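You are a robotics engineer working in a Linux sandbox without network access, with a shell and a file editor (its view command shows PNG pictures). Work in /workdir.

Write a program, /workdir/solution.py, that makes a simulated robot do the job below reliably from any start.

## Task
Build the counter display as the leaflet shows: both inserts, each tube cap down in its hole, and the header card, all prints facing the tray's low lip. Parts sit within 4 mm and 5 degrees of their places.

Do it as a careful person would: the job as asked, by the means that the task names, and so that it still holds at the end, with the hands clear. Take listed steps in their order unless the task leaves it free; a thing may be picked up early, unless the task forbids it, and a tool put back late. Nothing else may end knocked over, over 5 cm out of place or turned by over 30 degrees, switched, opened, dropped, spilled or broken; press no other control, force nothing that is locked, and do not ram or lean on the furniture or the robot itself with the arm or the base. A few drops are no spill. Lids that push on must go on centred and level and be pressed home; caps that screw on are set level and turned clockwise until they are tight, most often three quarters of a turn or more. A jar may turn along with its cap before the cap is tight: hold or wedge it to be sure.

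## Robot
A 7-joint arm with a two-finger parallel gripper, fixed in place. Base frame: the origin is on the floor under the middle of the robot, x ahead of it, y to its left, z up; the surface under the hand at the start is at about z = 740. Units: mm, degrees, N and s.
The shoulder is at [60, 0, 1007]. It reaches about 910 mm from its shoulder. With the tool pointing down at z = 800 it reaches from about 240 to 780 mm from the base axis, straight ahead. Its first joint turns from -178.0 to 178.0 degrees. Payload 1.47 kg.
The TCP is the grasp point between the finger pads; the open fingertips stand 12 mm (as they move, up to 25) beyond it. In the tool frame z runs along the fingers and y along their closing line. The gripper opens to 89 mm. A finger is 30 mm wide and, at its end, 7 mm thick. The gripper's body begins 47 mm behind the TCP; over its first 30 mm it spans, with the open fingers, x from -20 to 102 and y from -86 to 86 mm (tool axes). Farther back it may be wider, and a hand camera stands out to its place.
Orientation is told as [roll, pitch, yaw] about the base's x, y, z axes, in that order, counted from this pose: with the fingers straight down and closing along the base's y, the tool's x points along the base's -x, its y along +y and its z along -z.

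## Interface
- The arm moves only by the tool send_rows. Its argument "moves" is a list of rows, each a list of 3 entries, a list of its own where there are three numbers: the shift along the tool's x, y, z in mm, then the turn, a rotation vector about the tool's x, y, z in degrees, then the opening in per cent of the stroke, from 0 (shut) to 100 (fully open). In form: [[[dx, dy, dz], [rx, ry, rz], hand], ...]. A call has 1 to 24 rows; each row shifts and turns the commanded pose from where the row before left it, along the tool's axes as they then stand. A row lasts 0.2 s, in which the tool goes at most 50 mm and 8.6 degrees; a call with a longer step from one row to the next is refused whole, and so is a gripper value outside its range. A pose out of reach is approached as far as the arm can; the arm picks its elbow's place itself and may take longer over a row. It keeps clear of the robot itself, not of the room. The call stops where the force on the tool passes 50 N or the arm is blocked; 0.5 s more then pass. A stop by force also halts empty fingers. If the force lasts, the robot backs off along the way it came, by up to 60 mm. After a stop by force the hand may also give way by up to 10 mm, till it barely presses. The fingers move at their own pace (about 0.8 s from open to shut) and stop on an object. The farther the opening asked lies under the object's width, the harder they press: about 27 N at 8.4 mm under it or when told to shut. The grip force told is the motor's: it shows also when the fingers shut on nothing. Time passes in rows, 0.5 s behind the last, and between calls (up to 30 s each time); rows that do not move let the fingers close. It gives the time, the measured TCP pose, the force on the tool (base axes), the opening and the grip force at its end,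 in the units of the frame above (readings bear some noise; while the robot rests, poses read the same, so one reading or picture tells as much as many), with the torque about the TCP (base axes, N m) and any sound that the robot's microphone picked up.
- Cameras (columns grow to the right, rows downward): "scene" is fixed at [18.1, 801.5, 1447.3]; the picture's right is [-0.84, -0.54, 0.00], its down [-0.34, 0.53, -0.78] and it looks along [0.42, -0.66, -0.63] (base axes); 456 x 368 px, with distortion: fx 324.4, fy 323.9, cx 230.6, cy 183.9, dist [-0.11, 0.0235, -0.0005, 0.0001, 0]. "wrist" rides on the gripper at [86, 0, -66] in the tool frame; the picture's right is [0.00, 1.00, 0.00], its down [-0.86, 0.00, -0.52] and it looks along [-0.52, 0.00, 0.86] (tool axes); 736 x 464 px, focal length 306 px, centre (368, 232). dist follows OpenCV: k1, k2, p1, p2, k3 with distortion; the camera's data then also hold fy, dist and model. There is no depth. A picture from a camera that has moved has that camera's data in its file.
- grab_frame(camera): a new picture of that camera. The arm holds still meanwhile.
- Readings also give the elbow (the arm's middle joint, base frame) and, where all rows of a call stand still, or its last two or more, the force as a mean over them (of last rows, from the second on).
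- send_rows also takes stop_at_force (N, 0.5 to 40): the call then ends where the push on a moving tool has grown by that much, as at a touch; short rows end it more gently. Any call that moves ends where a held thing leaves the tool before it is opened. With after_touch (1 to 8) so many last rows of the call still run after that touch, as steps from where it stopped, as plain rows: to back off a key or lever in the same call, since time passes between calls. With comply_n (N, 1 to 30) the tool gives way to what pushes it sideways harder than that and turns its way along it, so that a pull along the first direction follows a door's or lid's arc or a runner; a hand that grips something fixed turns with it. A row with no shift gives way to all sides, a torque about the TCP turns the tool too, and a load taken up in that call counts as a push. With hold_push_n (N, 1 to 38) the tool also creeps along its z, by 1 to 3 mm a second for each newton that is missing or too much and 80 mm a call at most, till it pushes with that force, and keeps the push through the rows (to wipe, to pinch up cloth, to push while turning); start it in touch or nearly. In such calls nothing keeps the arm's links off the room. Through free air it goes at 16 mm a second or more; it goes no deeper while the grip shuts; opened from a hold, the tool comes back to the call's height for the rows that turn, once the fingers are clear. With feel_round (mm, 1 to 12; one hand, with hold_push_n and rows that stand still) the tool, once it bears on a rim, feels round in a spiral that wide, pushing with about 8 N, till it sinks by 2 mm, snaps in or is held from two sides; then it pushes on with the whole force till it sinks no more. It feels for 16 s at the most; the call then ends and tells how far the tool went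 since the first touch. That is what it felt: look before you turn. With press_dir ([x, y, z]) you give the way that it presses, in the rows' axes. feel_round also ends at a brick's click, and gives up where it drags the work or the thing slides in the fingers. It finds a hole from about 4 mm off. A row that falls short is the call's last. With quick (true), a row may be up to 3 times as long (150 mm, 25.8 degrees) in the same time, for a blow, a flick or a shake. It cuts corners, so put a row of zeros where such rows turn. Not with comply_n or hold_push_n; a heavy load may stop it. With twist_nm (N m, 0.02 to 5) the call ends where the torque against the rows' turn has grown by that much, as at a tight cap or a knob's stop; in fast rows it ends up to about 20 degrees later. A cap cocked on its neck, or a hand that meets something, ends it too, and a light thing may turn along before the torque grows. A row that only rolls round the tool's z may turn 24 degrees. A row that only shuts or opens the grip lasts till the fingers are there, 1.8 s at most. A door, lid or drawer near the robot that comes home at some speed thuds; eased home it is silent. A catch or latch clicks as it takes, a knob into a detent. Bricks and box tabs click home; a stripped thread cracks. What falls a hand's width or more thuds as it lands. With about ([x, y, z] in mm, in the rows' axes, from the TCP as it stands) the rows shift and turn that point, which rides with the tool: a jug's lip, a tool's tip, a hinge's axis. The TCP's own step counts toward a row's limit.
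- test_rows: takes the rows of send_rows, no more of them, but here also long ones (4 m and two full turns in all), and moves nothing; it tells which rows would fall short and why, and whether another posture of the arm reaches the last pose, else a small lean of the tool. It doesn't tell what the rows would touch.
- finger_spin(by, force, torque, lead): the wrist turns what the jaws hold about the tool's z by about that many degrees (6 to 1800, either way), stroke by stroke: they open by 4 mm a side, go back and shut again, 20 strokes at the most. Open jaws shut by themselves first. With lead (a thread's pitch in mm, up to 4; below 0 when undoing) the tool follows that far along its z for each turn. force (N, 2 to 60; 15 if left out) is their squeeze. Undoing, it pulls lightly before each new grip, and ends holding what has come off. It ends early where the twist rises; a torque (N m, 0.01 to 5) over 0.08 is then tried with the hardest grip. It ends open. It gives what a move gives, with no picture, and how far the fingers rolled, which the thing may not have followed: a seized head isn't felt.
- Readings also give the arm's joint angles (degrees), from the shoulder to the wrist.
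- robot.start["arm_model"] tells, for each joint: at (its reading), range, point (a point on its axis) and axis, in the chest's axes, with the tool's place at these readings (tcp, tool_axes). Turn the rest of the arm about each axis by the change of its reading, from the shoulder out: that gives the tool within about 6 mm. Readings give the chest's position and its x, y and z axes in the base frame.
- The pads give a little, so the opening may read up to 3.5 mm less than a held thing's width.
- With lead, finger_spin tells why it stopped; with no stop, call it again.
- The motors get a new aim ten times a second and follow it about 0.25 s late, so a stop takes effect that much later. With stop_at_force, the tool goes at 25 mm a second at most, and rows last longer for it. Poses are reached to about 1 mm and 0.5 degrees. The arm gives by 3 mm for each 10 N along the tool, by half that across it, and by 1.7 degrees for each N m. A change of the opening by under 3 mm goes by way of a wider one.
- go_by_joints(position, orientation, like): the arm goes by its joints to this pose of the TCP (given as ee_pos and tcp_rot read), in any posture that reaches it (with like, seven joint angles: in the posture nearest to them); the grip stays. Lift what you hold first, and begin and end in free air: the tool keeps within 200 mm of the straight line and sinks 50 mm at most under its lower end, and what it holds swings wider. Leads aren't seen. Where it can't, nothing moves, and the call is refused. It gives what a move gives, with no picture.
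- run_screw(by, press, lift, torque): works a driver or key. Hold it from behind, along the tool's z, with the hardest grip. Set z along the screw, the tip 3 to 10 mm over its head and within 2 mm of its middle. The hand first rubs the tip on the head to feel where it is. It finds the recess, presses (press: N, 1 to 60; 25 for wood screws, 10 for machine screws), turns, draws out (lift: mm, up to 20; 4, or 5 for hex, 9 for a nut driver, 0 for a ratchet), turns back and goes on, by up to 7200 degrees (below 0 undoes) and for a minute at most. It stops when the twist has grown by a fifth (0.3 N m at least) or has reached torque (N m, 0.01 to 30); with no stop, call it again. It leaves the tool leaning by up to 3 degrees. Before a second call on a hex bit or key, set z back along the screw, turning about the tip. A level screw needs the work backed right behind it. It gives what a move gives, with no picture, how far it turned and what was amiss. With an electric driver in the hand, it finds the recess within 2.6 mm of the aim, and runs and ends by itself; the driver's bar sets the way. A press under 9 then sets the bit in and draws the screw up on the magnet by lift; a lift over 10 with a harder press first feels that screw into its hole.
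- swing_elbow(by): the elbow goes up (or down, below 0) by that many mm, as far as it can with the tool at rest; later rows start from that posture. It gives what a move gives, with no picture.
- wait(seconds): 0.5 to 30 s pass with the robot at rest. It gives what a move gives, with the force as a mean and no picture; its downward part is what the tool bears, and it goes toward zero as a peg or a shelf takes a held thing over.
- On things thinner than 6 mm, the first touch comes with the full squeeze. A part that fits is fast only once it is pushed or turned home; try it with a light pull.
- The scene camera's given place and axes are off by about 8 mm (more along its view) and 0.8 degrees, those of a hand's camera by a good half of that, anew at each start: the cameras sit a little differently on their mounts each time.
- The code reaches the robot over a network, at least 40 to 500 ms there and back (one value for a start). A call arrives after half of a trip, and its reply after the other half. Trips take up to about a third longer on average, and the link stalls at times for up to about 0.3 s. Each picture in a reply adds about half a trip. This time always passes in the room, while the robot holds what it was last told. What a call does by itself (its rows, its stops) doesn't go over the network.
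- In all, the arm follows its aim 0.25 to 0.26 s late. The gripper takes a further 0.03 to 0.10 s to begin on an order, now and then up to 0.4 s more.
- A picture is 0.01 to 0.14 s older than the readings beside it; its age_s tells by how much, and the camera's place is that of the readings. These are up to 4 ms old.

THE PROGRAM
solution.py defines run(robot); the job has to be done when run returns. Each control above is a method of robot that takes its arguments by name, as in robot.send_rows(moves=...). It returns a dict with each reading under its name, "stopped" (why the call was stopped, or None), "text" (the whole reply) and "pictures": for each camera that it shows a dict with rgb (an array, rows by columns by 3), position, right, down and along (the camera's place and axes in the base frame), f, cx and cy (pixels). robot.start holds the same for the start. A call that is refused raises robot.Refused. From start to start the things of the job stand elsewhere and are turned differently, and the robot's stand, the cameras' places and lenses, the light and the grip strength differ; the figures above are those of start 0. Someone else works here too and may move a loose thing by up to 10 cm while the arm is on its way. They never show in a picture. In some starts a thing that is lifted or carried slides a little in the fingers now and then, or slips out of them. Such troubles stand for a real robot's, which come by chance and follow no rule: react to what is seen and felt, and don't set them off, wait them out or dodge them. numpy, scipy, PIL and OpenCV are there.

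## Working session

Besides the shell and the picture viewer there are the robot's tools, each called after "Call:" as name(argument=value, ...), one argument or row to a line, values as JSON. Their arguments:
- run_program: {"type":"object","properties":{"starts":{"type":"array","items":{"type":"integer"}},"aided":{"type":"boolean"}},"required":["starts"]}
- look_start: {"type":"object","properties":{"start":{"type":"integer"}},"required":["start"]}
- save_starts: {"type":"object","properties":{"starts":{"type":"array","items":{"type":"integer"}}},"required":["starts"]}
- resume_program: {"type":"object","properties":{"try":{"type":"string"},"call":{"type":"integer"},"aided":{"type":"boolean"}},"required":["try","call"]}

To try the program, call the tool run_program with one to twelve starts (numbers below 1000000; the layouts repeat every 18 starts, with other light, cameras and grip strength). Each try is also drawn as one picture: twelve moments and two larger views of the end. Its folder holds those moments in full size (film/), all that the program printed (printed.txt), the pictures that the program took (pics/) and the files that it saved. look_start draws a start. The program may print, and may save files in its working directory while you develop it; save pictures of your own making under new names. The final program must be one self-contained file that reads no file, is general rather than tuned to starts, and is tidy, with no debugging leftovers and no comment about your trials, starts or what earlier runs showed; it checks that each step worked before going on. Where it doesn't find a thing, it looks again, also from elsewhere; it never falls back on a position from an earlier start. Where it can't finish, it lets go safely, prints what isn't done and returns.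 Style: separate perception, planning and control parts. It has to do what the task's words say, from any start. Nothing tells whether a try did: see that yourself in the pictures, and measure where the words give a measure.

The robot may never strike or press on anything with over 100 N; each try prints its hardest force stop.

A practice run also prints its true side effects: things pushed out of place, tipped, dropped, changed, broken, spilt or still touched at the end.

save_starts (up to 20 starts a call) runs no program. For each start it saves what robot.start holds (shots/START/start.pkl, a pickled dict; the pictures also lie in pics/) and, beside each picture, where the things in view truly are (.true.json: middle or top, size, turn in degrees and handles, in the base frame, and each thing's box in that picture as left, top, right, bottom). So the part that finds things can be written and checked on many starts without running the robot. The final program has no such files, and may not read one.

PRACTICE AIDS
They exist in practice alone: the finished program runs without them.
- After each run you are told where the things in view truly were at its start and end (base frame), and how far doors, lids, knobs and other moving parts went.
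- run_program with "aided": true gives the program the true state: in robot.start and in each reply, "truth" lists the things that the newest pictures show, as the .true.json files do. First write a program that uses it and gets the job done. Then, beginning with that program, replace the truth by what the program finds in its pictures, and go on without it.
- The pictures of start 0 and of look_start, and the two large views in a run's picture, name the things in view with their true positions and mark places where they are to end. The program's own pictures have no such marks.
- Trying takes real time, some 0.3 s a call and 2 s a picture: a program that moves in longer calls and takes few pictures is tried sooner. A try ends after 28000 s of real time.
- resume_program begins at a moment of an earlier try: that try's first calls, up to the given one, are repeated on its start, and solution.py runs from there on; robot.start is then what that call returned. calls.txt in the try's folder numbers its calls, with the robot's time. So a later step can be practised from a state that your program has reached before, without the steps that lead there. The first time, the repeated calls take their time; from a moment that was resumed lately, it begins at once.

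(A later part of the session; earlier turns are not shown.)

```bash
cd /workdir && cat dev/src/d_stock.py && sed -n 1,330p dev/src/e_plan.py
```

```text
WORK_AREA = ((200, 1050), (-560, 780))
LIKELY, SUPPORTED, FEW_EDGES = 0.62, 0.3, 22
OFF_TABLE = ("askew", "wedged")
PARTS = collections.Counter(["card", "tray", *INSERT_HEIGHTS, *[colour + " tube" for row in TUBE_ROWS.values() for colour in row]])


def area_around(point, radius):
    return [(value - radius, value + radius) for value in point[:2]]


def table_spots(eye, kind, area):
    """The spots at which a kind of thing is sought in an area (x range, y range) of the table."""
    return lattice(*[np.arange(*span, SHAPES[kind].grain) for span in area], [eye.table])


def insert_spots(things, xs, ys):
    """Spots on the tops of the inserts among some things."""
    return [placed(thing.pose, lattice(xs, ys, [INSERT_HEIGHTS[thing.kind]])) for thing in things if thing.kind in INSERT_HEIGHTS]


def resting_spots(eye, kind, rest, area, others):
    """Where a thing may rest. A tube may also stand on an insert, or be wedged in one of its holes."""
    if rest == "wedged":
        return np.vstack(insert_spots(others, HOLE_XS, [0]))
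    perched = rest == "upright" and kind.endswith("tube")
    return np.vstack([table_spots(eye, kind, area), *insert_spots(others if perched else [], range(-90, 91, 5), range(-25, 26, 5))])


def masked(views, things):
    """Copies of some views in which the things are not looked at."""
    copies = [copy.copy(view) for view in views]
    for view, thing in itertools.product(copies, things):
        view.cover(thing)
    return copies


def resting_freedom(thing):
    return ASKEW if thing.rest in OFF_TABLE else LEANING if thing.kind == "card" else ON_TABLE


def first_guesses(thing):
    """The twists from which a thing is fitted: the card may lean either way, and a loose insert's holes look alike."""
    if thing.kind == "card":
        return [(0, 0, 0, lean, 0, 0) for lean in (0, 2, -2)]
    loose_insert = thing.kind in INSERT_HEIGHTS and thing.rest != "built"
    return [(holes * HOLE_PITCH, 0, 0, 0, 0, 0) for holes in ((0, 1, -1) if loose_insert else (0,))]


def variants(thing):
    """The poses that a thing's colours don't tell apart."""
    return [thing, thing.at(thing.pose @ frame(yaw=180))] if thing.kind == "tray" else [thing]


def print_side(views, tube, others):
    """1 if the views show a tube's dark label on the side that its pose tells, -1 if on the other, 0 if they don't tell."""
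    votes = 0
    for view in views:
        side = -unit(view.pose[:3, 3] - tube.middle) @ tube.pose[:3, 1]
        points = placed(tube.pose, tube_face(np.linspace(-8, 8, 9), (41, 32, 83, 90)) * (1, np.sign(side), 1))
        pixels = view.project(points)
        if abs(side) > 0.5 and view.lookup(view.open, pixels).all() and not view.hides(others, points).any():
            label, beyond = view.colours(pixels[:, None]).sum(-1).reshape(-1, 2).T
            contrast = np.median(label / np.maximum(beyond, 1))
            votes += np.sign(side) * (1 if contrast < 0.72 else -1 if contrast > 0.84 else 0)
    return np.sign(votes)


def fills_hole(view, tube):
    """Whether a tube is in the hole in which it should stand. An empty hole is far darker than the insert's top, and no greener."""
    rings = (circle(radius, (0, 0, HOLE_DEPTH)) for radius in (HOLE_RADIUS / 3, HOLE_RADIUS + 6))
    hole, top = (np.median(view.colours(view.project(placed(tube.pose, ring))[:, None])[:, 0], 0) for ring in rings)
    red, green, _ = (hole + 6) / (top + 6)
    return hole.sum() > 0.58 * top.sum() or green > 1.04 * red


def sightings(eye, views, kind, area, others, rests, count=1):
    """Up to count things of a kind that rest in an area, best first; others are known and not sought.

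    It takes views from several sides to find a thing that rests askew, or a tube that is wedged in a hole.
    Such a tube counts as upright.
    """
    others = [other for other in others if other.kind not in ("block", "obstacle")]
    rated = []
    for rest in rests:
        aloft = rest in OFF_TABLE or (rest == "upright" and kind.endswith("tube"))
        clear = masked(views, [other for other in others if not aloft or other.kind in (kind, "leaflet", "card")])
        for likeness, rough in eye.search(clear, kind, rest, resting_spots(eye, kind, rest, area, others), count + 3):
            for variant in variants(rough) if likeness > LIKELY else []:
                fit = eye.fit(clear, variant, resting_freedom(variant), others, (10, 7, 4, 2, 2) if aloft else (7, 4, 2, 2))
                likeness = eye.shows(clear, fit.thing)
                if likeness > LIKELY and fit.count > FEW_EDGES and fit.share * (likeness if rough.is_tube else 1) > SUPPORTED:
                    rated.append((likeness * fit.share * (0.85 if aloft else 1), fit.thing))
    found = []
    for _, thing in sorted(rated, key=lambda entry: -entry[0]):
        if len(found) < count and all(np.linalg.norm(thing.middle - other.middle) > 22 for other in found + others):
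            reversed_tube = thing.is_tube and print_side(views, thing, others) < 0
            found.append(thing.at(thing.pose @ frame(yaw=180 * reversed_tube), "upright" if thing.rest == "wedged" else None))
    return found


def stock_of(eye, views):
    """Finds everything on the table in the first views, and roughly the camera's mount with it."""

    def roughly(kind, seen, count=1, rest="upright"):
        found = eye.search(seen, kind, rest, table_spots(eye, kind, WORK_AREA), count)
        return [thing for likeness, thing in found if likeness > LIKELY]

    clear = masked(views, roughly("leaflet", views) + roughly("card", views))
    large = roughly("tray", clear) + roughly("tall insert", clear, 2)
    tubes = [tube for kind, count in PARTS.items() if "lying" in SHAPES[kind].rests
             for tube in roughly(kind, masked(clear, large), count, "lying")]
    eye.calibrate(clear, tubes, reaches=(12, 9, 6, 4, 2))
    things = roughly("leaflet", views) + roughly("tin", views)
    for kind, count in PARTS.items():
        things += sightings(eye, views, kind, WORK_AREA, things, [next(iter(SHAPES[kind].rests))], count)
    return things + [block_of(thing) for thing in things if thing.kind == "card"]
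# ======================================================================================
# Planning
# ======================================================================================

FINGERS_DOWN = np.diag([1.0, -1, -1, 1])
CAMERA_AT, CAMERA_SLANT = np.array([86.0, 0, -66]), 31.0
FINGER_HALF_WIDTH, STROKE = 15.0, 89.0
TRAVEL_MARGIN, TABLE_MARGIN, DRAG = 16.0, 24.0, 50.0
CARD_TIP = 3.0


def hand(at, yaw, tilt=0.0):
    """A tool pose with the camera on the side of the azimuth yaw; tilt swings the fingers away from that side."""
    return frame(at, yaw, tilt) @ FINGERS_DOWN


def fingertip(width):
    """How far the fingertips stand beyond the TCP at an opening."""
    return np.sqrt(55 ** 2 - (width / 2 - 8.84) ** 2) - 30.04


def hand_balls(width):
    """Balls (x, y, z, radius) in the tool's axes that cover the hand."""
    tip, pad = fingertip(width), width / 2
    finger = [*[(x, pad + y, tip - z, 0) for x in both(FINGER_HALF_WIDTH) for y in (0, 7) for z in (0, 11)],
              *[(x, pad + 3.5, tip - z, 3.5) for x in (-8, 0, 8) for z in (3.5, 11)],
              *[(x, pad + 6.5, tip - z, 7) for x in both(9) for z in (22, 33)],
              *[(x, pad + 12, tip - 45, 12) for x in both(8)], (0, pad + 25, tip - 63, 20), (0, pad / 2 + 36, -77, 23),
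              (0, 18, -102, 40), (-49, 15, -100, 18), (-49, 15, -128, 18)]
    body = [(0, 0, -135, 45), (95, 0, -76, 30), (60, 0, -88, 27), (55, 0, -125, 27),
            (0, 0, -175, 48), (0, 0, -215, 52), (0, 0, -250, 55)]
    return np.r_[finger, np.multiply(finger, (1, -1, 1, 1)), body]


def part_balls(thing):
    """Balls (x, y, z, radius) in a part's axes that mark out its surface."""
    if thing.is_tube:
        heights = np.linspace(CAP_RADIUS, TUBE_LENGTH - 2, 8)
        return np.r_[[(side * (x - r), 0, z, r + 0.5) for x, r, z in zip(*tube_section(heights), heights) for side in (-1, 1)],
                     np.c_[circle(CAP_RADIUS, (0, 0, 0), 6), np.zeros(6)]]
    low, high = thing.shape.corners.min(0), thing.shape.corners.max(0)
    points = lattice(*[np.linspace(a, b, int((b - a) / 18) + 2) if b - a > 5 else [0] for a, b in zip(low, high)])
    return np.c_[points, np.full(len(points), CARD_THICKNESS / 2 * (thing.kind == "card"))]


def gaps(points, boxes):
    """The distance from each point to the nearest box; below zero inside one."""
    into, half = boxes
    flat = points.reshape(-1, 3)
    low, high = flat.min(0), flat.max(0)
    near = np.linalg.norm(np.maximum(np.abs(placed(into, (low + high)[None] / 2)[:, 0]) - half, 0), axis=1)
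    near = near < np.linalg.norm(high - low) / 2 + 130
    beyond = np.abs(placed(into[near], flat)) - half[near, None]
    distance = np.linalg.norm(np.maximum(beyond, 0), axis=-1) + np.minimum(beyond.max(-1), 0)
    return distance.min(0, initial=130).reshape(points.shape[:-1])


class Kinematics:
    """The arm's joints, with the elbow up and the third joint at zero wherever a posture is chosen."""

    POINTS = np.array([(0, 0, 0), (0, 0, 0), (0, 0, 293), (52.5, 0, 293), (-25, 0, 635.5), (-25, 0, 635.5),
                       (-101, 0, 732.5)])
    TOOL = frame((-101, 0, 882.3), yaw=180)
    WRIST_HOUSING = POINTS[5] + [(0, -38, 0), (0, -38, -55), (0, -20, -110)]
    LOW = np.array([-165, -108, -1, 30, -150, 12, -166])
    HIGH = np.array([165, 110, 1, 168, 150, 165, 166])
    SWEEP = np.array([10, 10, 6, 8, 5, 5, 2.5])

    def __init__(self, shoulder):
        self.shoulder = np.asarray(shoulder, float)

    def forward(self, joints):
        """The tool poses, and the middles of balls that cover the forearm, for rows of joint angles."""
        joints = np.radians(np.atleast_2d(joints))
        chain, links = frame(self.shoulder), []
        for index, point in enumerate(self.POINTS):
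            links.append(chain)
            a, b = (0, 1) if index % 2 == 0 else (2, 0)
            turn = np.tile(np.eye(4), (len(joints), 1, 1))
            turn[:, a, a] = turn[:, b, b] = np.cos(joints[:, index])
            turn[:, b, a] = np.sin(joints[:, index])
            turn[:, a, b] = -turn[:, b, a]
            turn[:, :3, 3] = point - turn[:, :3, :3] @ point
            chain = chain @ turn
        elbow, wrist = (placed(links[index], self.POINTS[index, None]) for index in (3, 5))
        forearm = elbow + np.linspace(0.4, 1, 4)[:, None] * (wrist - elbow)
        return chain @ self.TOOL, np.concatenate([forearm, placed(links[5], self.WRIST_HOUSING)], axis=1)

    def posture(self, pose, like=None):
        """Joint angles that reach a pose, nearest to some others; None where there are none."""
        last = np.radians(np.arange(-168, 169, 1.5))
        cos, sin = np.cos(last)[:, None], np.sin(last)[:, None]
        along = pose[:3, 2]
        offset, hinge = sin * pose[:3, 1] - cos * pose[:3, 0], -sin * pose[:3, 0] - cos * pose[:3, 1]
        wrist = pose[:3, 3] - 246.8 * along + 76 * offset - self.shoulder
        upper, fore = np.hypot(52.5, 293), np.hypot(77.5, 342.5)
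        upper_slant, fore_slant = np.arctan2(52.5, 293), np.arctan2(77.5, 342.5)
        stretch = ((wrist ** 2).sum(1) - upper ** 2 - fore ** 2) / (2 * upper * fore)
        bend = np.arccos(np.clip(stretch, -1, 1))
        base = np.arctan2(wrist[:, 1], wrist[:, 0])
        lift = (np.arctan2(np.hypot(wrist[:, 0], wrist[:, 1]), wrist[:, 2]) - upper_slant
                - np.arctan2(fore * np.sin(bend), upper + fore * np.cos(bend)))
        elbow = bend + upper_slant + fore_slant
        forearm = np.c_[np.sin(lift + elbow) * np.cos(base), np.sin(lift + elbow) * np.sin(base), np.cos(lift + elbow)]
        side = np.c_[-np.sin(base), np.cos(base), 0 * base]
        roll = np.arctan2(-(hinge * np.cross(side, forearm)).sum(1), (hinge * side).sum(1))
        pitch = np.arctan2(-(offset * forearm).sum(1), forearm @ along)
        angles = np.degrees(np.c_[base, lift, 0 * base, elbow, roll, pitch, last])
        skew = (forearm * hinge).sum(1)
        found = [angles[i] + skew[i] / (skew[i] - skew[i + 1]) * wrapped(angles[i + 1] - angles[i])
                 for i in np.nonzero((skew[:-1] < 0) != (skew[1:] < 0))[0]]
        found = [joints for joints in found if (joints >= self.LOW).all() and (joints <= self.HIGH).all()]
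        like = np.array([0, 0, 0, 90, 0, 90, 0]) if like is None else like
        return min(found, key=lambda joints: self.travel(joints, like), default=None)

    def travel(self, start, end):
        """About how far the hand sweeps between two postures."""
        return np.linalg.norm((np.asarray(start) - end) * self.SWEEP, axis=-1)

    def between(self, start, end, step):
        return np.linspace(start, end, int(self.travel(start, end) / step) + 2)

    def azimuth(self, point):
        return np.degrees(np.arctan2(*(point[:2] - self.shoulder[:2])[::-1]))

    def outward(self, point):
        return unit((point - self.shoulder) * (1, 1, 0))


class Space:
    """The free room for the arm with one opening and one load among some things."""

    def __init__(self, kinematics, table, things, width, load=None, hold=None):
        self.kinematics, self.table = kinematics, table
        base = frame(kinematics.shoulder * (1, 1, 0) + (0, 0, 900))
        into, half = solids(things)
        self.boxes = np.r_[into, [inverse(base)]], np.r_[half, [(70, 70, 170)]]
        self.balls = hand_balls(width)
        if load is not None:
            balls = part_balls(load)
            self.balls = np.r_[self.balls, np.c_[placed(hold, balls[:, :3]), balls[:, 3]]]

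    def clearance(self, joints, table_margin=0.0):
        """For rows of joint angles, the least distance to the things or to a level over the table."""
        poses, forearm = self.kinematics.forward(joints)
        points = np.concatenate([placed(poses, self.balls[:, :3]), forearm], axis=1)
        radii = np.r_[self.balls[:, 3], np.full(forearm.shape[1], 60)]
        return (np.minimum(gaps(points, self.boxes), points[..., 2] - self.table - table_margin) - radii).min(1)

    def route(self, start, goal):
        """Postures that lead freely and low from one to another, or None.

        Short legs are seldom blocked, so a way of short legs is sought first, and then its corners are cut.
        """
        ends = np.array([start, goal])
        path = self._shortest(ends, TRAVEL_MARGIN)
        for margin, extra in ((TRAVEL_MARGIN, 0), (TRAVEL_MARGIN, 150), (TRAVEL_MARGIN / 2, 300)) if path is None else ():
            path = self._shortest(np.array([*ends, *self._vias(start, goal, extra)]), margin, power=2)
            if path is not None:
                return self._shortest(np.r_[ends, path[1:-1]], margin)
        return path

    def _vias(self, start, goal, extra):
        """Postures above and nearer than the direct way, and some more at random around it."""
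        kinematics, chance = self.kinematics, np.random.default_rng(extra)
        swings = (0, 1, 0, 0, 0, 0, 0) * np.array([[4], [8], [13]]) if extra else []
        vias = [start + share * (goal - start) - swing for share in (0, 0.5, 1) for swing in swings]
        offsets = [(share, back, 0, up) for share in (0, 0.33, 0.67, 1) for back in (0, 70, 160)
                   for up in (0, 25, 55, 95, 140, 200, 270)]
        offsets += list(chance.uniform((0, -120, -150, 0), (1, 220, 150, 220), (extra, 4)))
        for share, back, aside, up in offsets:
            joints = start + share * (goal - start)
            pose = kinematics.forward(joints)[0][0]
            out = kinematics.outward(pose[:3, 3])
            via = kinematics.posture(shifted(pose, np.cross((0, 0, 1), out) * aside - out * back + (0, 0, up)), joints)
            if via is not None:
                vias += [via] + [np.r_[via[:6], end[6]] for end in (start, goal) if abs(end[6] - via[6]) > 30]
        return vias

    def _shortest(self, nodes, margin, power=1):
        """The shortest free way from the first node to the second; the margin may taper toward both."""
        kinematics = self.kinematics
        ends = kinematics.forward(nodes[:2])[0][:, :3, 3]
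        tight = self.clearance(nodes[:2], TABLE_MARGIN) - 2

        def free(joints):
            away = np.linalg.norm(kinematics.forward(joints)[0][:, None, :3, 3] - ends, axis=-1)
            taper = np.minimum(tight + 0.5 * away, np.maximum(tight, 0) + 0.08 * away)
            return self.clearance(joints, TABLE_MARGIN) >= np.minimum(margin, taper.min(1))

        nodes = nodes[np.r_[True, True, free(nodes)[2:]]]
        heights = kinematics.forward(nodes)[0][:, 2, 3]
        costs = (kinematics.travel(nodes[:, None], nodes[None]) + 60 + 0.4 * np.abs(heights[:, None] - heights)) ** power
        checked = set()
        for _ in range(600):
            before = dijkstra(costs, indices=1, return_predecessors=True)[1]
            path = [0]
            while path[-1] > 1 or len(path) == 1:
                path.append(before[path[-1]])
            if path[-1] < 0:
                return None
            legs = list(zip(path, path[1:]))
            blocked = [(a, b) for a, b in legs if (a, b) not in checked and not free(kinematics.between(nodes[a], nodes[b], 16)).all()]
            if not blocked:
                return nodes[path]
            checked.update(legs)
            for a, b in blocked:
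                costs[a, b] = costs[b, a] = 0
        return None


@dataclass
class Grasp:
    """How the hand takes a part: by its "top", by its "flanks", or "anyhow".

    hold is the part's pose in the tool's axes; the pads align a thin part with them.
    first_hold is what it was before the part slid.
    """
    pose: np.ndarray
    hold: np.ndarray
    width: float
    opening: float
    release: float
    cost: float
    style: str = "top"

    def __post_init__(self):
        self.first_hold = self.hold


@dataclass
class Station:
    """A tool pose at a part, and the pose before it from which a straight line leads there."""
    pose: np.ndarray
    way: np.ndarray
    before: np.ndarray
    cost: float


@dataclass
class Move:
    """The way of a part from where it rests, its origin, to a target."""
    thing: Thing
    origin: Thing
    grasp: Grasp
    pick: Station
    target: Thing
    put: Station

    @property
    def cost(self):
        return self.grasp.cost + self.pick.cost + self.put.cost


def top_grasp(thing, side, along, tilt, lean, depth, widths, cost):
    """A grasp over the top of an upright part, across its thickness.

    side: the azimuth of the camera in the part's axes; along: how far toward it the fingers are;
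    tilt: within the part's plane; lean: out of it; widths: the part's, before taking, after letting go
    """
    pinch = frame((0, 0, thing.shape.corners[:, 2].max() - depth), side) @ frame((along, 0, 0))
    tool = hand((0, 0, 0), 0, tilt) @ frame((0, 0, -fingertip(widths[0])))
    leaning = pinch @ frame(roll=lean) @ tool
    cost += 0.4 * abs(along) + 1.5 * abs(tilt) + 6 * abs(lean)
    return Grasp(thing.pose @ leaning, inverse(leaning if thing.kind in INSERT_HEIGHTS else pinch @ tool), *widths, cost)


def insert_grasps(insert, firm):
    """Grasps of an insert; the firm ones are upright, near the middle and shallow enough for the tray."""

    def widths(lean):
        width = INSERT_WIDTH + 0.22 * abs(lean)
        return width, width + 17, width + 13

    depth = 17 if insert.kind == "tall insert" else 11
    if firm:
        return [top_grasp(insert, side, along, 0, 0, depth, widths(0), 0) for side in (0, 180) for along in (0, 20, -20, 40, -40)]
    return [top_grasp(insert, side, along, tilt, lean, 15, widths(lean), 0) for side in (0, 180)
            for along in (0, 30, -30, 60, -60) for tilt in (0, 20, -20, 35, -35) for lean in (0, 6, -6, 12, -12, 18, -18)]


def leading_corner(hold):
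    """The held card's lower corner on the camera's side, in the tool's axes; its x points out of the card's end."""
    return hold @ frame(yaw=180 * (hold[0, 0] < 0)) @ frame((CARD_WIDTH / 2, 0, 0))


def tipped(pose, hold, angle):
    """A tool pose turned about the held card's leading corner, so that the other corner rises."""
    corner = leading_corner(hold)
    return pose @ corner @ frame(pitch=angle) @ inverse(corner)


def card_grasps(card):
    """Grasps of the card; those from which the camera sees the near edge from top to bottom come first."""
    widths = (CARD_THICKNESS, 30, 22)
    grasps = [top_grasp(card, side, along, tilt, lean, 22, widths, 0) for side in (0, 180) for along in (25, 45, 65, 0, -30, -60)
              for tilt in (0, 8, -8, 15, -15, 30, -30, 45, -45) for lean in range(-15, 16, 3)]
    for grasp in grasps:
        corner = leading_corner(grasp.hold)
        sight = corner[:3, 3] - CAMERA_AT
        grasp.cost += 60 * (sight @ corner[:3, 0] > -12 or sight[0] > 0.05 * sight[2])
    return grasps


def crimp_grasps(tube, best_side):
    return [top_grasp(tube, side, 0, tilt, 0, 16, (5, 30, 22), 80 * (side != best_side))
            for side in (0, 180) for tilt in (0, 12, -12)]


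def flank_grasp(tube, table, side, tilt, along, lean, cost):
    """A grasp of a lying tube by its flanks, with the fingers' lowest corner just over the table.

    side: 0 puts the camera over the crimp; along: how far from the tube's middle toward the crimp;
    tilt: over the tube's axis; lean: across it
    """
    axis = tube.pose[:3, 2]
    level = frame((*tube.middle[:2], table + 1.5), np.degrees(np.arctan2(axis[1], axis[0])))
    width = 2 * tube_section(TUBE_LENGTH / 2 + along)[0]
    opening = width + (12 if lean else 16)
    heel = np.copysign(FINGER_HALF_WIDTH, tilt)
    reach = FINGER_HALF_WIDTH * (1 if side == 0 else -1) - heel
    pose = (level @ frame((along, 0, 0), side)
            @ frame((-reach * np.cos(np.radians(tilt)), 0, (opening / 2 + 7) * np.sin(np.radians(abs(lean)))), roll=lean)
            @ hand((0, 0, 0), 0, tilt) @ frame((-heel, 0, -fingertip(width))))
    return Grasp(pose, inverse(pose) @ tube.pose, width, opening, opening + 4, cost, "flanks")


def raising_grasps(tube, table):
    """Grasps from which a lying tube can be stood on its cap: the hand leans over the crimp."""
    return [flank_grasp(tube, table, 0, tilt, along, 0, 1.5 * (27 - tilt) + along)
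```

```bash
cd /workdir && sed -n 331,700p dev/src/e_plan.py && cat dev/src/f_control.py
```

```text
            for tilt in (27, 21, 15, 9) for along in (2, 12)]


def shifting_grasps(tube, table, leans=(0, 10, -10)):
    """Grasps with which a lying tube can be laid elsewhere; they lean only where the tube is round."""
    return [flank_grasp(tube, table, side, tilt, along, lean, abs(tilt) + abs(along - 2) + 8 * abs(lean))
            for side in (0, 180) for tilt in (0, 15, -15, 30, -30, -45) for along in (2, -15, -30)
            for lean in leans if along == -30 or not lean]


def loose_grasps(tube):
    """Grasps across the axis of a tube, however it rests; upright ones, where the tube is round, come first."""
    grasps = []
    for yaw, slant in [(0, 0), *itertools.product(range(0, 360, 30), (15, 30, 45, 60))]:
        approach = -frame(yaw=yaw, pitch=slant)[:3, 2]
        if abs(approach @ tube.pose[:3, 2]) > 0.95:
            continue
        for side, height, depth in itertools.product((1, -1), (12, 25, 45, 70, 88), (10, 6)):
            across = side * unit(np.cross(approach, tube.pose[:3, 2]))
            width, widest = (2 * np.linalg.norm(tube_section(height + np.array(both(span))).T * (across @ tube.pose[:3, :2]),
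                                                axis=1).max() for span in (10, 25))
            pose = frame(placed(tube.pose, np.array([[0, 0, height]]))[0] + (depth - fingertip(width)) * approach)
            pose[:3, :3] = np.c_[np.cross(across, approach), across, approach]
            hold = inverse(pose) @ tube.pose
            if placed(hold, tube.shape.corners)[:, 2].min() > -40:
                cost = slant + 0.6 * abs(height - 25) + 5 * (10 - depth)
                grasps.append(Grasp(pose, hold, width, widest + 12, widest + 20, cost, "anyhow"))
    return grasps


class Planner:
    """Chooses grasps, places to set things down, and places to look from."""

    def __init__(self, kinematics, eye, things):
        self.kinematics, self.eye, self.things = kinematics, eye, things
        self.ground = None

    def mark_ground(self):
        """Takes the area among the things, as they stand now, as the part of the table that may be used."""
        feet = np.vstack([placed(thing.pose, thing.shape.corners) for thing in self.things])
        self.ground = cv2.convexHull(feet[feet[:, 2] < self.eye.table + 60, :2].astype(np.float32))

    def space(self, width, load=None, hold=None, without=()):
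        things = [thing for thing in self.things if thing not in without and thing.rest != "held"]
        return Space(self.kinematics, self.eye.table, things, width, load, hold)

    def outer_end(self, pose):
        """0 where a pose's x axis points away from the robot, else 180."""
        return 0 if pose[:3, 0] @ self.kinematics.outward(pose[:3, 3]) > 0 else 180

    def next_move(self, thing, goals):
        """The first move on a thing's way to one of its goals, or None where there is no way."""
        if thing.kind == "card":
            return self._move(thing, thing, card_grasps(thing), goals)
        if not thing.is_tube:
            def direct(insert):
                return self._move(thing, insert, insert_grasps(insert, True), goals)

            return (direct(thing) or self._move(thing, thing, insert_grasps(thing, False), self.spots(thing), direct)
                    or self._move(thing, thing, insert_grasps(thing, False), goals))
        if thing.rest == "askew":
            grasps = crimp_grasps(thing, self.outer_end(thing.pose)) if thing.pose[2, 2] > 0.85 else []
            return self._move(thing, thing, grasps, self.spots(thing)) or self._move(thing, thing, loose_grasps(thing), self.spots(thing))
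        side = self.outer_end(goals[0][1].pose)

        def plant(tube):
            return self._move(thing, tube, crimp_grasps(tube, side), goals)

        def stand(tube):
            return self._move(thing, tube, raising_grasps(tube, self.eye.table), self.spots(thing, tube, True), plant)

        def shift(grasps):
            return self._move(thing, thing, grasps, self.spots(thing, standing=not lying), stand if lying else plant)

        lying = thing.rest == "lying"
        if lying:
            return stand(thing) or shift(shifting_grasps(thing, self.eye.table))
        return plant(thing) or shift(crimp_grasps(thing, side)) or shift(loose_grasps(thing))

    def clearing_move(self, tube, display):
        """The move that lays a tube elsewhere if the parts of the display would leave no room to take it."""
        later = Planner(self.kinematics, self.eye, self.things + display)
        later.ground, table = self.ground, self.eye.table

        def stand(lying):
            return later._move(tube, lying, raising_grasps(lying, table), later.spots(tube, lying, True), enough=1)

        if tube.rest != "lying" or any(later.pick_station(tube, tube, grasp, spare=3)
                                       for grasp in raising_grasps(tube, table) + shifting_grasps(tube, table, [0])):
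            return None
        return self._move(tube, tube, shifting_grasps(tube, table), later.spots(tube), stand)

    def redirected(self, move, targets):
        """A move, whose thing is in the hand, with the first of some targets that can be reached; or None."""
        for _, target in targets:
            put = self.put_station(move.thing, target, move.grasp)
            if put is not None:
                return replace(move, target=target, put=put)
        return None

    def resting_places(self, move):
        """Where a held thing can be let go other than in the display, the best first."""
        if move.thing.kind != "card":
            if move.thing.is_tube and move.target.rest in ("upright", "built"):
                yield from self.spots(move.thing, standing=True)
            yield from self.spots(move.thing, move.origin)
        yield 0, move.origin

    def _move(self, real, thing, grasps, targets, onward=None, enough=4):
        """The best of the first few moves that bring a thing to a target from which it can go on."""
        picks = ((grasp, self.pick_station(real, thing, grasp)) for grasp in sorted(grasps, key=lambda grasp: grasp.cost))
        picks = (pick for pick in picks if pick[1] is not None)
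        picks = list(itertools.islice(picks, 4 if onward or thing.rest == "lying" else None))
        moves = []
        for extra, target in targets if picks else ():
            own = [Move(real, thing.at(thing.pose), grasp, pick, target, put) for grasp, pick in picks
                   if (put := self.put_station(real, target, grasp)) is not None]
            after = onward(target) if own and onward else None
            if own and (onward is None or after is not None):
                for move in own:
                    move.put.cost += extra + 0.03 * self.kinematics.travel(move.pick.before, move.put.before)
                    move.put.cost += after.cost if after else 0
                moves.append(min(own, key=lambda move: move.cost))
            if len(moves) >= enough:
                break
        return min(moves, key=lambda move: move.cost, default=None)

    def pick_station(self, real, thing, grasp, spare=0.0):
        rise = 34 if thing.kind == "card" else 45 if grasp.style == "top" else 70
        way = -rise * grasp.pose[:3, 2] if grasp.style == "anyhow" else rise * UP
        return self.station(grasp.pose, [way], self.space(grasp.opening + 2 * spare, without=[real]))

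    def put_station(self, real, target, grasp):
        pose = target.pose @ inverse(grasp.first_hold if target.rest in ("lying", "askew") else grasp.hold)
        if target.rest != "built":
            away = [-55 * pose[:3, 2] + (0, 0, 20)] if grasp.style != "top" and target.rest == "upright" else []
            return self.station(pose, [(0, 0, 45)] + away, self.space(max(grasp.opening, grasp.release), without=[real]))
        space = self.space(grasp.release, without=[real])
        if target.kind == "low insert":
            return self.parting(real, pose, grasp) and self.station(raised(pose, 36), [(0, 0, 30)], space)
        rise = {"card": 66, "tall insert": 52}.get(target.kind, HOLE_DEPTH + 22)
        station = self.station(pose, [(0, 0, rise)], space, least=0.5)
        if station is None or target.kind != "card":
            return station
        entry = self.station(raised(tipped(pose, grasp.hold, CARD_TIP + 1), TRAY_RIM - TRAY_FLOOR), [10 * UP], space)
        return entry and replace(station, cost=station.cost + entry.cost)

    def parting(self, insert, pose, grasp):
        """The station at which the low insert is let go, for the tool pose that would put it in its place; or None.

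        No finger fits between the inserts. The rear one stays over the tall insert, and the low one is
        tipped forward, as far as the arm can reach, to bring its front edge down to the tray's lip.
        """
        tray = next(thing for thing in self.things if thing.kind == "tray")
        edge = tray.pose @ frame((0, INSERT_PLACES[insert.kind] + INSERT_WIDTH / 2, TRAY_FLOOR))
        tips = lattice(both(FINGER_HALF_WIDTH), both(grasp.width / 2), [fingertip(grasp.width)])
        gripped, space = placed(inverse(grasp.hold), tips)[:, 2].min(), self.space(grasp.release, without=[insert])
        lifts = (frame((0, 0, INSERT_HEIGHTS["tall insert"] + 1 - gripped * np.cos(np.radians(tip))), roll=tip)
                 for tip in (16, 12, 8, 4, 0))
        stations = (self.station(edge @ lift @ inverse(edge) @ pose, [(0, 0, 42)], space, least=0.5) for lift in lifts)
        return next(filter(None, stations), None)

    def touch_station(self, point, yaw, opening, onward=(), without=()):
        """The station at which upright fingers touch a point, and can go on from there along some ways; or None."""
        pose = hand(point + fingertip(opening) * UP, yaw)
        station = self.station(raised(pose, 3), [40 * UP, *onward], self.space(opening, without=without))
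        return station and replace(station, pose=pose)

    def pinching(self, tube):
        """The station at which the fingers can close on a built tube's crimp, however that is turned; or None."""
        space = self.space(CRIMP_WIDTH + 6, without=[tube])
        grasps = sorted(crimp_grasps(tube, self.outer_end(tube.pose)), key=lambda grasp: grasp.cost)
        return next(filter(None, (self.station(grasp.pose, [30 * UP], space) for grasp in grasps)), None)

    def dragging(self, tube):
        """The station from which shut fingers, pressed on a tube, drag it along its way into the open; or None."""
        balls = part_balls(tube)
        outline, boxes = placed(tube.pose, balls[:, :3]), solids([thing for thing in self.things if thing is not tube])
        drags = []
        for way in circle(DRAG, (0, 0, 0), 16):
            room = (gaps(outline + np.linspace(0, 1, 6)[:, None, None] * way, boxes) - balls[:, 3]).min(1)
            inside = cv2.pointPolygonTest(self.ground, tuple((tube.middle + way)[:2]), True)
            if room.min() > min(room[0], 0) - 2 and inside > 0:
                drags.append((min(room[-1], 25) + 0.2 * min(inside, 60) + 0.1 * abs(way @ tube.pose[:3, 2]), way))
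        along = np.degrees(np.arctan2(tube.pose[1, 2], tube.pose[0, 2]))
        stations = (self.touch_station(placed(tube.pose, np.array([[0, 0, height]]))[0] + tube_section(height)[1] * UP,
                                       along + turn, 0, [way], [tube])
                    for _, way in sorted(drags, key=lambda drag: -drag[0]) for height in (35, 12, 65) for turn in (0, 180, 90, -90))
        return next(filter(None, stations), None)

    def station(self, pose, ways, space, least=1.0):
        """The station at a pose if straight lines from it along all the ways are free; the first is the way in."""
        joints = self.kinematics.posture(pose)
        ends = [] if joints is None else [self.kinematics.posture(shifted(pose, way), joints) for way in ways]
        if not ends or any(end is None or self.kinematics.travel(joints, end) > 450 for end in ends):
            return None
        clearance = space.clearance(np.vstack([np.linspace(joints, end, 5) for end in ends]))
        if clearance.min() < least or clearance[4] < 5:
            return None
        stretched, wound = 50 - min(joints[3], ends[0][3]), abs(joints[6]) - 140
        cost = 3 * max(0, 10 - clearance[1:].min()) + 2 * max(0, stretched) + max(0, wound)
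        return Station(pose, np.array(ways[-1], float), ends[0], cost)

    def spots(self, real, thing=None, standing=False):
        """Free places on the table for a thing, each with its cost, the best first.

        A tube that is askew is let go as it is; if on its narrow side, then rolled and a little higher, to topple it.
        """
        thing = thing or real
        on_edge = thing.is_tube and abs(thing.pose[2, 0]) > 0.95
        thing = thing.at(thing.pose @ frame(yaw=22 * on_edge))
        low, high = self.ground.min(0)[0], self.ground.max(0)[0]
        places = lattice(np.arange(low[0], high[0], 25), np.arange(low[1], high[1], 25), [self.eye.table])
        reach = np.linalg.norm((places - self.kinematics.shoulder)[:, :2], axis=1)
        inside = np.array([cv2.pointPolygonTest(self.ground, tuple(place[:2]), True) for place in places])
        usable = (reach > 320) & (reach < 690) & (inside > 25)
        places, reach, inside = places[usable], reach[usable], inside[usable]
        rest = thing.rest if thing.is_tube and not standing else "upright"
        lowest = placed(thing.pose, thing.shape.corners)[:, 2].min() - 4 - 16 * on_edge if rest == "askew" else self.eye.table
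        lie = frame(yaw=heading(thing.pose)) if rest == "upright" else shifted(thing.pose, -np.r_[thing.middle[:2], lowest])
        boxes = solids([other for other in self.things if other is not real and other.rest != "held"])
        outline = part_balls(thing)[::2]
        spots = []
        for yaw in range(-180, 180, 30):
            turned = frame(yaw=yaw) @ lie
            room = (gaps(places[:, None] + placed(turned, outline[:, :3]), boxes) - outline[:, 3]).min(1)
            cost = (0.12 * np.linalg.norm((places - thing.middle)[:, :2], axis=1) + 0.5 * np.maximum(0, 90 - room)
                    + 0.5 * np.maximum(0, 90 - inside) + 0.3 * np.maximum(0, reach - 600) + 0.05 * abs(yaw) * (not standing))
            spots += [(price, shifted(turned, place)) for price, place in zip(cost[room > 18], places[room > 18])]
        for price, pose in sorted(spots, key=lambda spot: spot[0])[:900]:
            yield price, thing.at(pose, rest)

    def looking(self, camera, yaw, tilt):
        """The tool pose that puts the camera at a point."""
        pose = hand((0, 0, 0), yaw, tilt)
        return shifted(pose, camera - pose[:3, :3] @ CAMERA_AT)

    def survey_poses(self, turn=0.0):
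        """Tool poses, above everything on the table, from which the camera sees all of it."""
        stops = ((45, 350, 0, -31), (42, 520, 0, -40), (10, 500, 0, -40), (-22, 480, 0, -40), (-25, 350, 0, -31),
                 (-10, 230, -80, -31), (10, 370, 0, -31))
        poses = []
        for azimuth, reach, yaw, tilt in stops:
            camera = frame(self.kinematics.shoulder * (1, 1, 0), azimuth + turn) @ (reach, 0, self.eye.table + 435, 1)
            poses.append(self.looking(camera[:3], azimuth + turn + yaw, tilt))
        return poses

    def vantage(self, space, point, distances, yaws, tilts):
        """The first free posture in which the camera has a point ahead, above the fingers in its picture."""
        return self.first_free(space, (self.looking(point - distance * hand((0, 0, 0), yaw, tilt + CAMERA_SLANT - 8)[:3, 2],
                                                    yaw, tilt)
                                       for distance, tilt, yaw in itertools.product(distances, tilts, yaws)))

    def first_free(self, space, poses):
        """The posture for the first of some tool poses that is in easy reach and well clear of everything; or None."""
        for joints in map(self.kinematics.posture, poses):
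            if joints is not None and joints[3] > 40 and space.clearance(joints, TABLE_MARGIN)[0] > TRAVEL_MARGIN + 8:
                return joints
        return None


@dataclass
class Place:
    """Where a part belongs: its pose in the axes of the part that bears it, and how far it sinks into that one."""
    kind: str
    base: Thing
    offset: np.ndarray
    depth: float
    part: Thing = None
    done: bool = False

    @property
    def pose(self):
        return self.base.pose @ self.offset

    def goals(self):
        turns = (0, 180) if self.kind in INSERT_HEIGHTS else (0,)
        return [(0, Thing(self.kind, self.pose @ frame(yaw=turn), "built")) for turn in turns]


def display_places(planner, tray, inserts):
    """The places in the leaflet's order. A row is filled from its inner end, so the camera sees the free holes."""
    places = [Place(kind, tray, frame((0, INSERT_PLACES[kind], TRAY_FLOOR)), TRAY_RIM - TRAY_FLOOR) for kind in INSERT_HEIGHTS]
    for kind, colours in TUBE_ROWS.items():
        row = [Place(colour + " tube", inserts[kind], frame((x, 0, INSERT_HEIGHTS[kind] - HOLE_DEPTH)), HOLE_DEPTH)
               for colour, x in zip(colours, HOLE_XS)]
        places += row if planner.outer_end(tray.pose) == 0 else row[::-1]
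    return places + [Place("card", tray, frame((0, SLOT_MIDDLE, TRAY_FLOOR)), TRAY_RIM - TRAY_FLOOR)]


def finished_display(planner, tray):
    """The inserts and the tubes as they will stand in the tray."""
    inserts = {kind: Thing(kind, tray.pose @ frame((0, y, TRAY_FLOOR))) for kind, y in INSERT_PLACES.items()}
    return [Thing(place.kind, place.pose, "built") for place in display_places(planner, tray, inserts)[:-1]]


# ======================================================================================
# Control
# ======================================================================================

TOOL_AT_ZERO = np.diag([-1.0, 1, -1, 1])
ROW_SHIFT, ROW_TURN, ROWS_PER_CALL = 42.0, 7.5, 24
TOUCH = 4.0


class Trouble(Exception):
    """A step did not go as planned."""


class Bump(Trouble):
    """The arm was stopped on a way that was taken to be free."""


class Unfinished(Exception):
    """The job can't go on."""


class Arm:
    """Moves the tool and the fingers, and checks that they get there."""

    def __init__(self, robot):
        self.robot, self.reading = robot, robot.start
        self.aim, self.opening = self.pose, min(self.width, STROKE)

    @property
    def pose(self):
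        roll, pitch, yaw = self.reading["tcp_rot"]
        return frame(self.reading["ee_pos"], yaw, pitch, roll) @ TOOL_AT_ZERO

    @property
    def joints(self):
        return np.array(self.reading["joint angles"], float)

    @property
    def width(self):
        return self.reading["width"]

    def rest(self):
        """Lets the arm come to rest, and gives the mean upward force on the tool."""
        self.reading = self.robot.wait(seconds=0.5)
        return self.reading["wrist_force"][2]

    def picture(self):
        self.rest()
        return self.robot.grab_frame(camera="wrist")["pictures"]["wrist"]

    def grip(self, opening):
        opening = float(np.clip(opening, 0, STROKE))
        if abs(opening - self.opening) > 0.5:
            self.opening = opening
            self._send([self.aim])

    def glide(self, goal):
        """Goes straight to a pose through free air."""
        if not self._send(self._line(goal, ROW_SHIFT / 2)):
            raise Bump("the arm was stopped")

    def probe(self, goal, step=5.0, force=TOUCH):
        """Goes straight and slowly to a pose, or till the tool touches something. Gives the distance left."""
        self._send(self._line(goal, step), stop_at_force=force)
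        return apart(self.pose, goal)[0] if self.reading["stopped"] or apart(self.pose, goal)[0] > 5 else 0.0

    def drag(self, way):
        """Goes along a level way while the fingers press lightly on what is under them."""
        self._send(self._line(shifted(self.aim, way), 6), hold_push_n=TOUCH)
        self.aim = self.pose

    def follow(self, kinematics, route):
        """Leads the tool along the way that it takes when the joints go evenly from posture to posture."""
        poses = []
        for start, end in zip(route, route[1:]):
            marks = kinematics.forward(np.linspace(start, end, 13))[0]
            pace = max(max(shift / ROW_SHIFT, turn / ROW_TURN) for shift, turn in map(apart, marks, marks[1:]))
            count = int(12 * pace) + 1
            shares = np.r_[0.3, np.arange(1, count), count - 0.3, count] / count
            poses += list(kinematics.forward(start + shares[:, None] * (end - start))[0])
        if not self._send([*self._line(poses[0], ROW_SHIFT), *poses[1:]]):
            raise Bump("the arm was stopped")
        self.settle(poses[-1], route[-1])

    def settle(self, goal, like=None):
        """Goes by the joints, which is more exact than by rows, to a pose that is near or in wide free air."""
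        angles = Rotation.from_matrix((goal @ TOOL_AT_ZERO)[:3, :3]).as_euler("xyz", degrees=True)
        try:
            self.reading = self.robot.go_by_joints(position=goal[:3, 3].tolist(), orientation=angles.tolist(),
                                                   like=(self.joints if like is None else like).tolist())
        except self.robot.Refused:
            self.glide(goal)
            return
        self.aim = self.pose if self.reading["stopped"] else goal
        if self.reading["stopped"]:
            raise Bump("the arm was stopped")

    def pinpoint(self, goal, mark, within):
        """Settles at a pose till a mark that rides with the tool is within some distances, along its x and y, of its place.

        Gives the mean upward force there.
        """
        riding, correction = inverse(goal) @ mark, np.zeros(3)
        for _ in range(6):
            self.settle(shifted(goal, correction))
            force = self.rest()
            error = (mark - self.pose @ riding)[:3, 3]
            if (np.abs(error @ mark[:3, :2]) < within).all():
                break
            correction += 0.6 * error
        return force

    def _line(self, goal, step):
        twist = twist_between(self.aim, goal)
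        count = int(max(np.linalg.norm(twist[:3]) / step, np.linalg.norm(twist[3:]) / ROW_TURN)) + 1
        return [self.aim @ twisted(twist * share / count) for share in range(1, count + 1)]

    def _send(self, poses, **options):
        """Sends the rows that lead through some poses. Tells whether the tool got to the last."""
        for first in range(0, len(poses), ROWS_PER_CALL):
            part = [self.aim, *poses[first:first + ROWS_PER_CALL]]
            rows = [[step[:3].tolist(), step[3:].tolist(), 100 * self.opening / STROKE]
                    for step in map(twist_between, part, part[1:])]
            self.reading = self.robot.send_rows(moves=rows, **options)
            distance, angle = apart(self.pose, part[-1])
            if self.reading["stopped"] or distance > 8 or angle > 3:
                self.aim = self.pose
                return False
            self.aim = part[-1]
        return True
```

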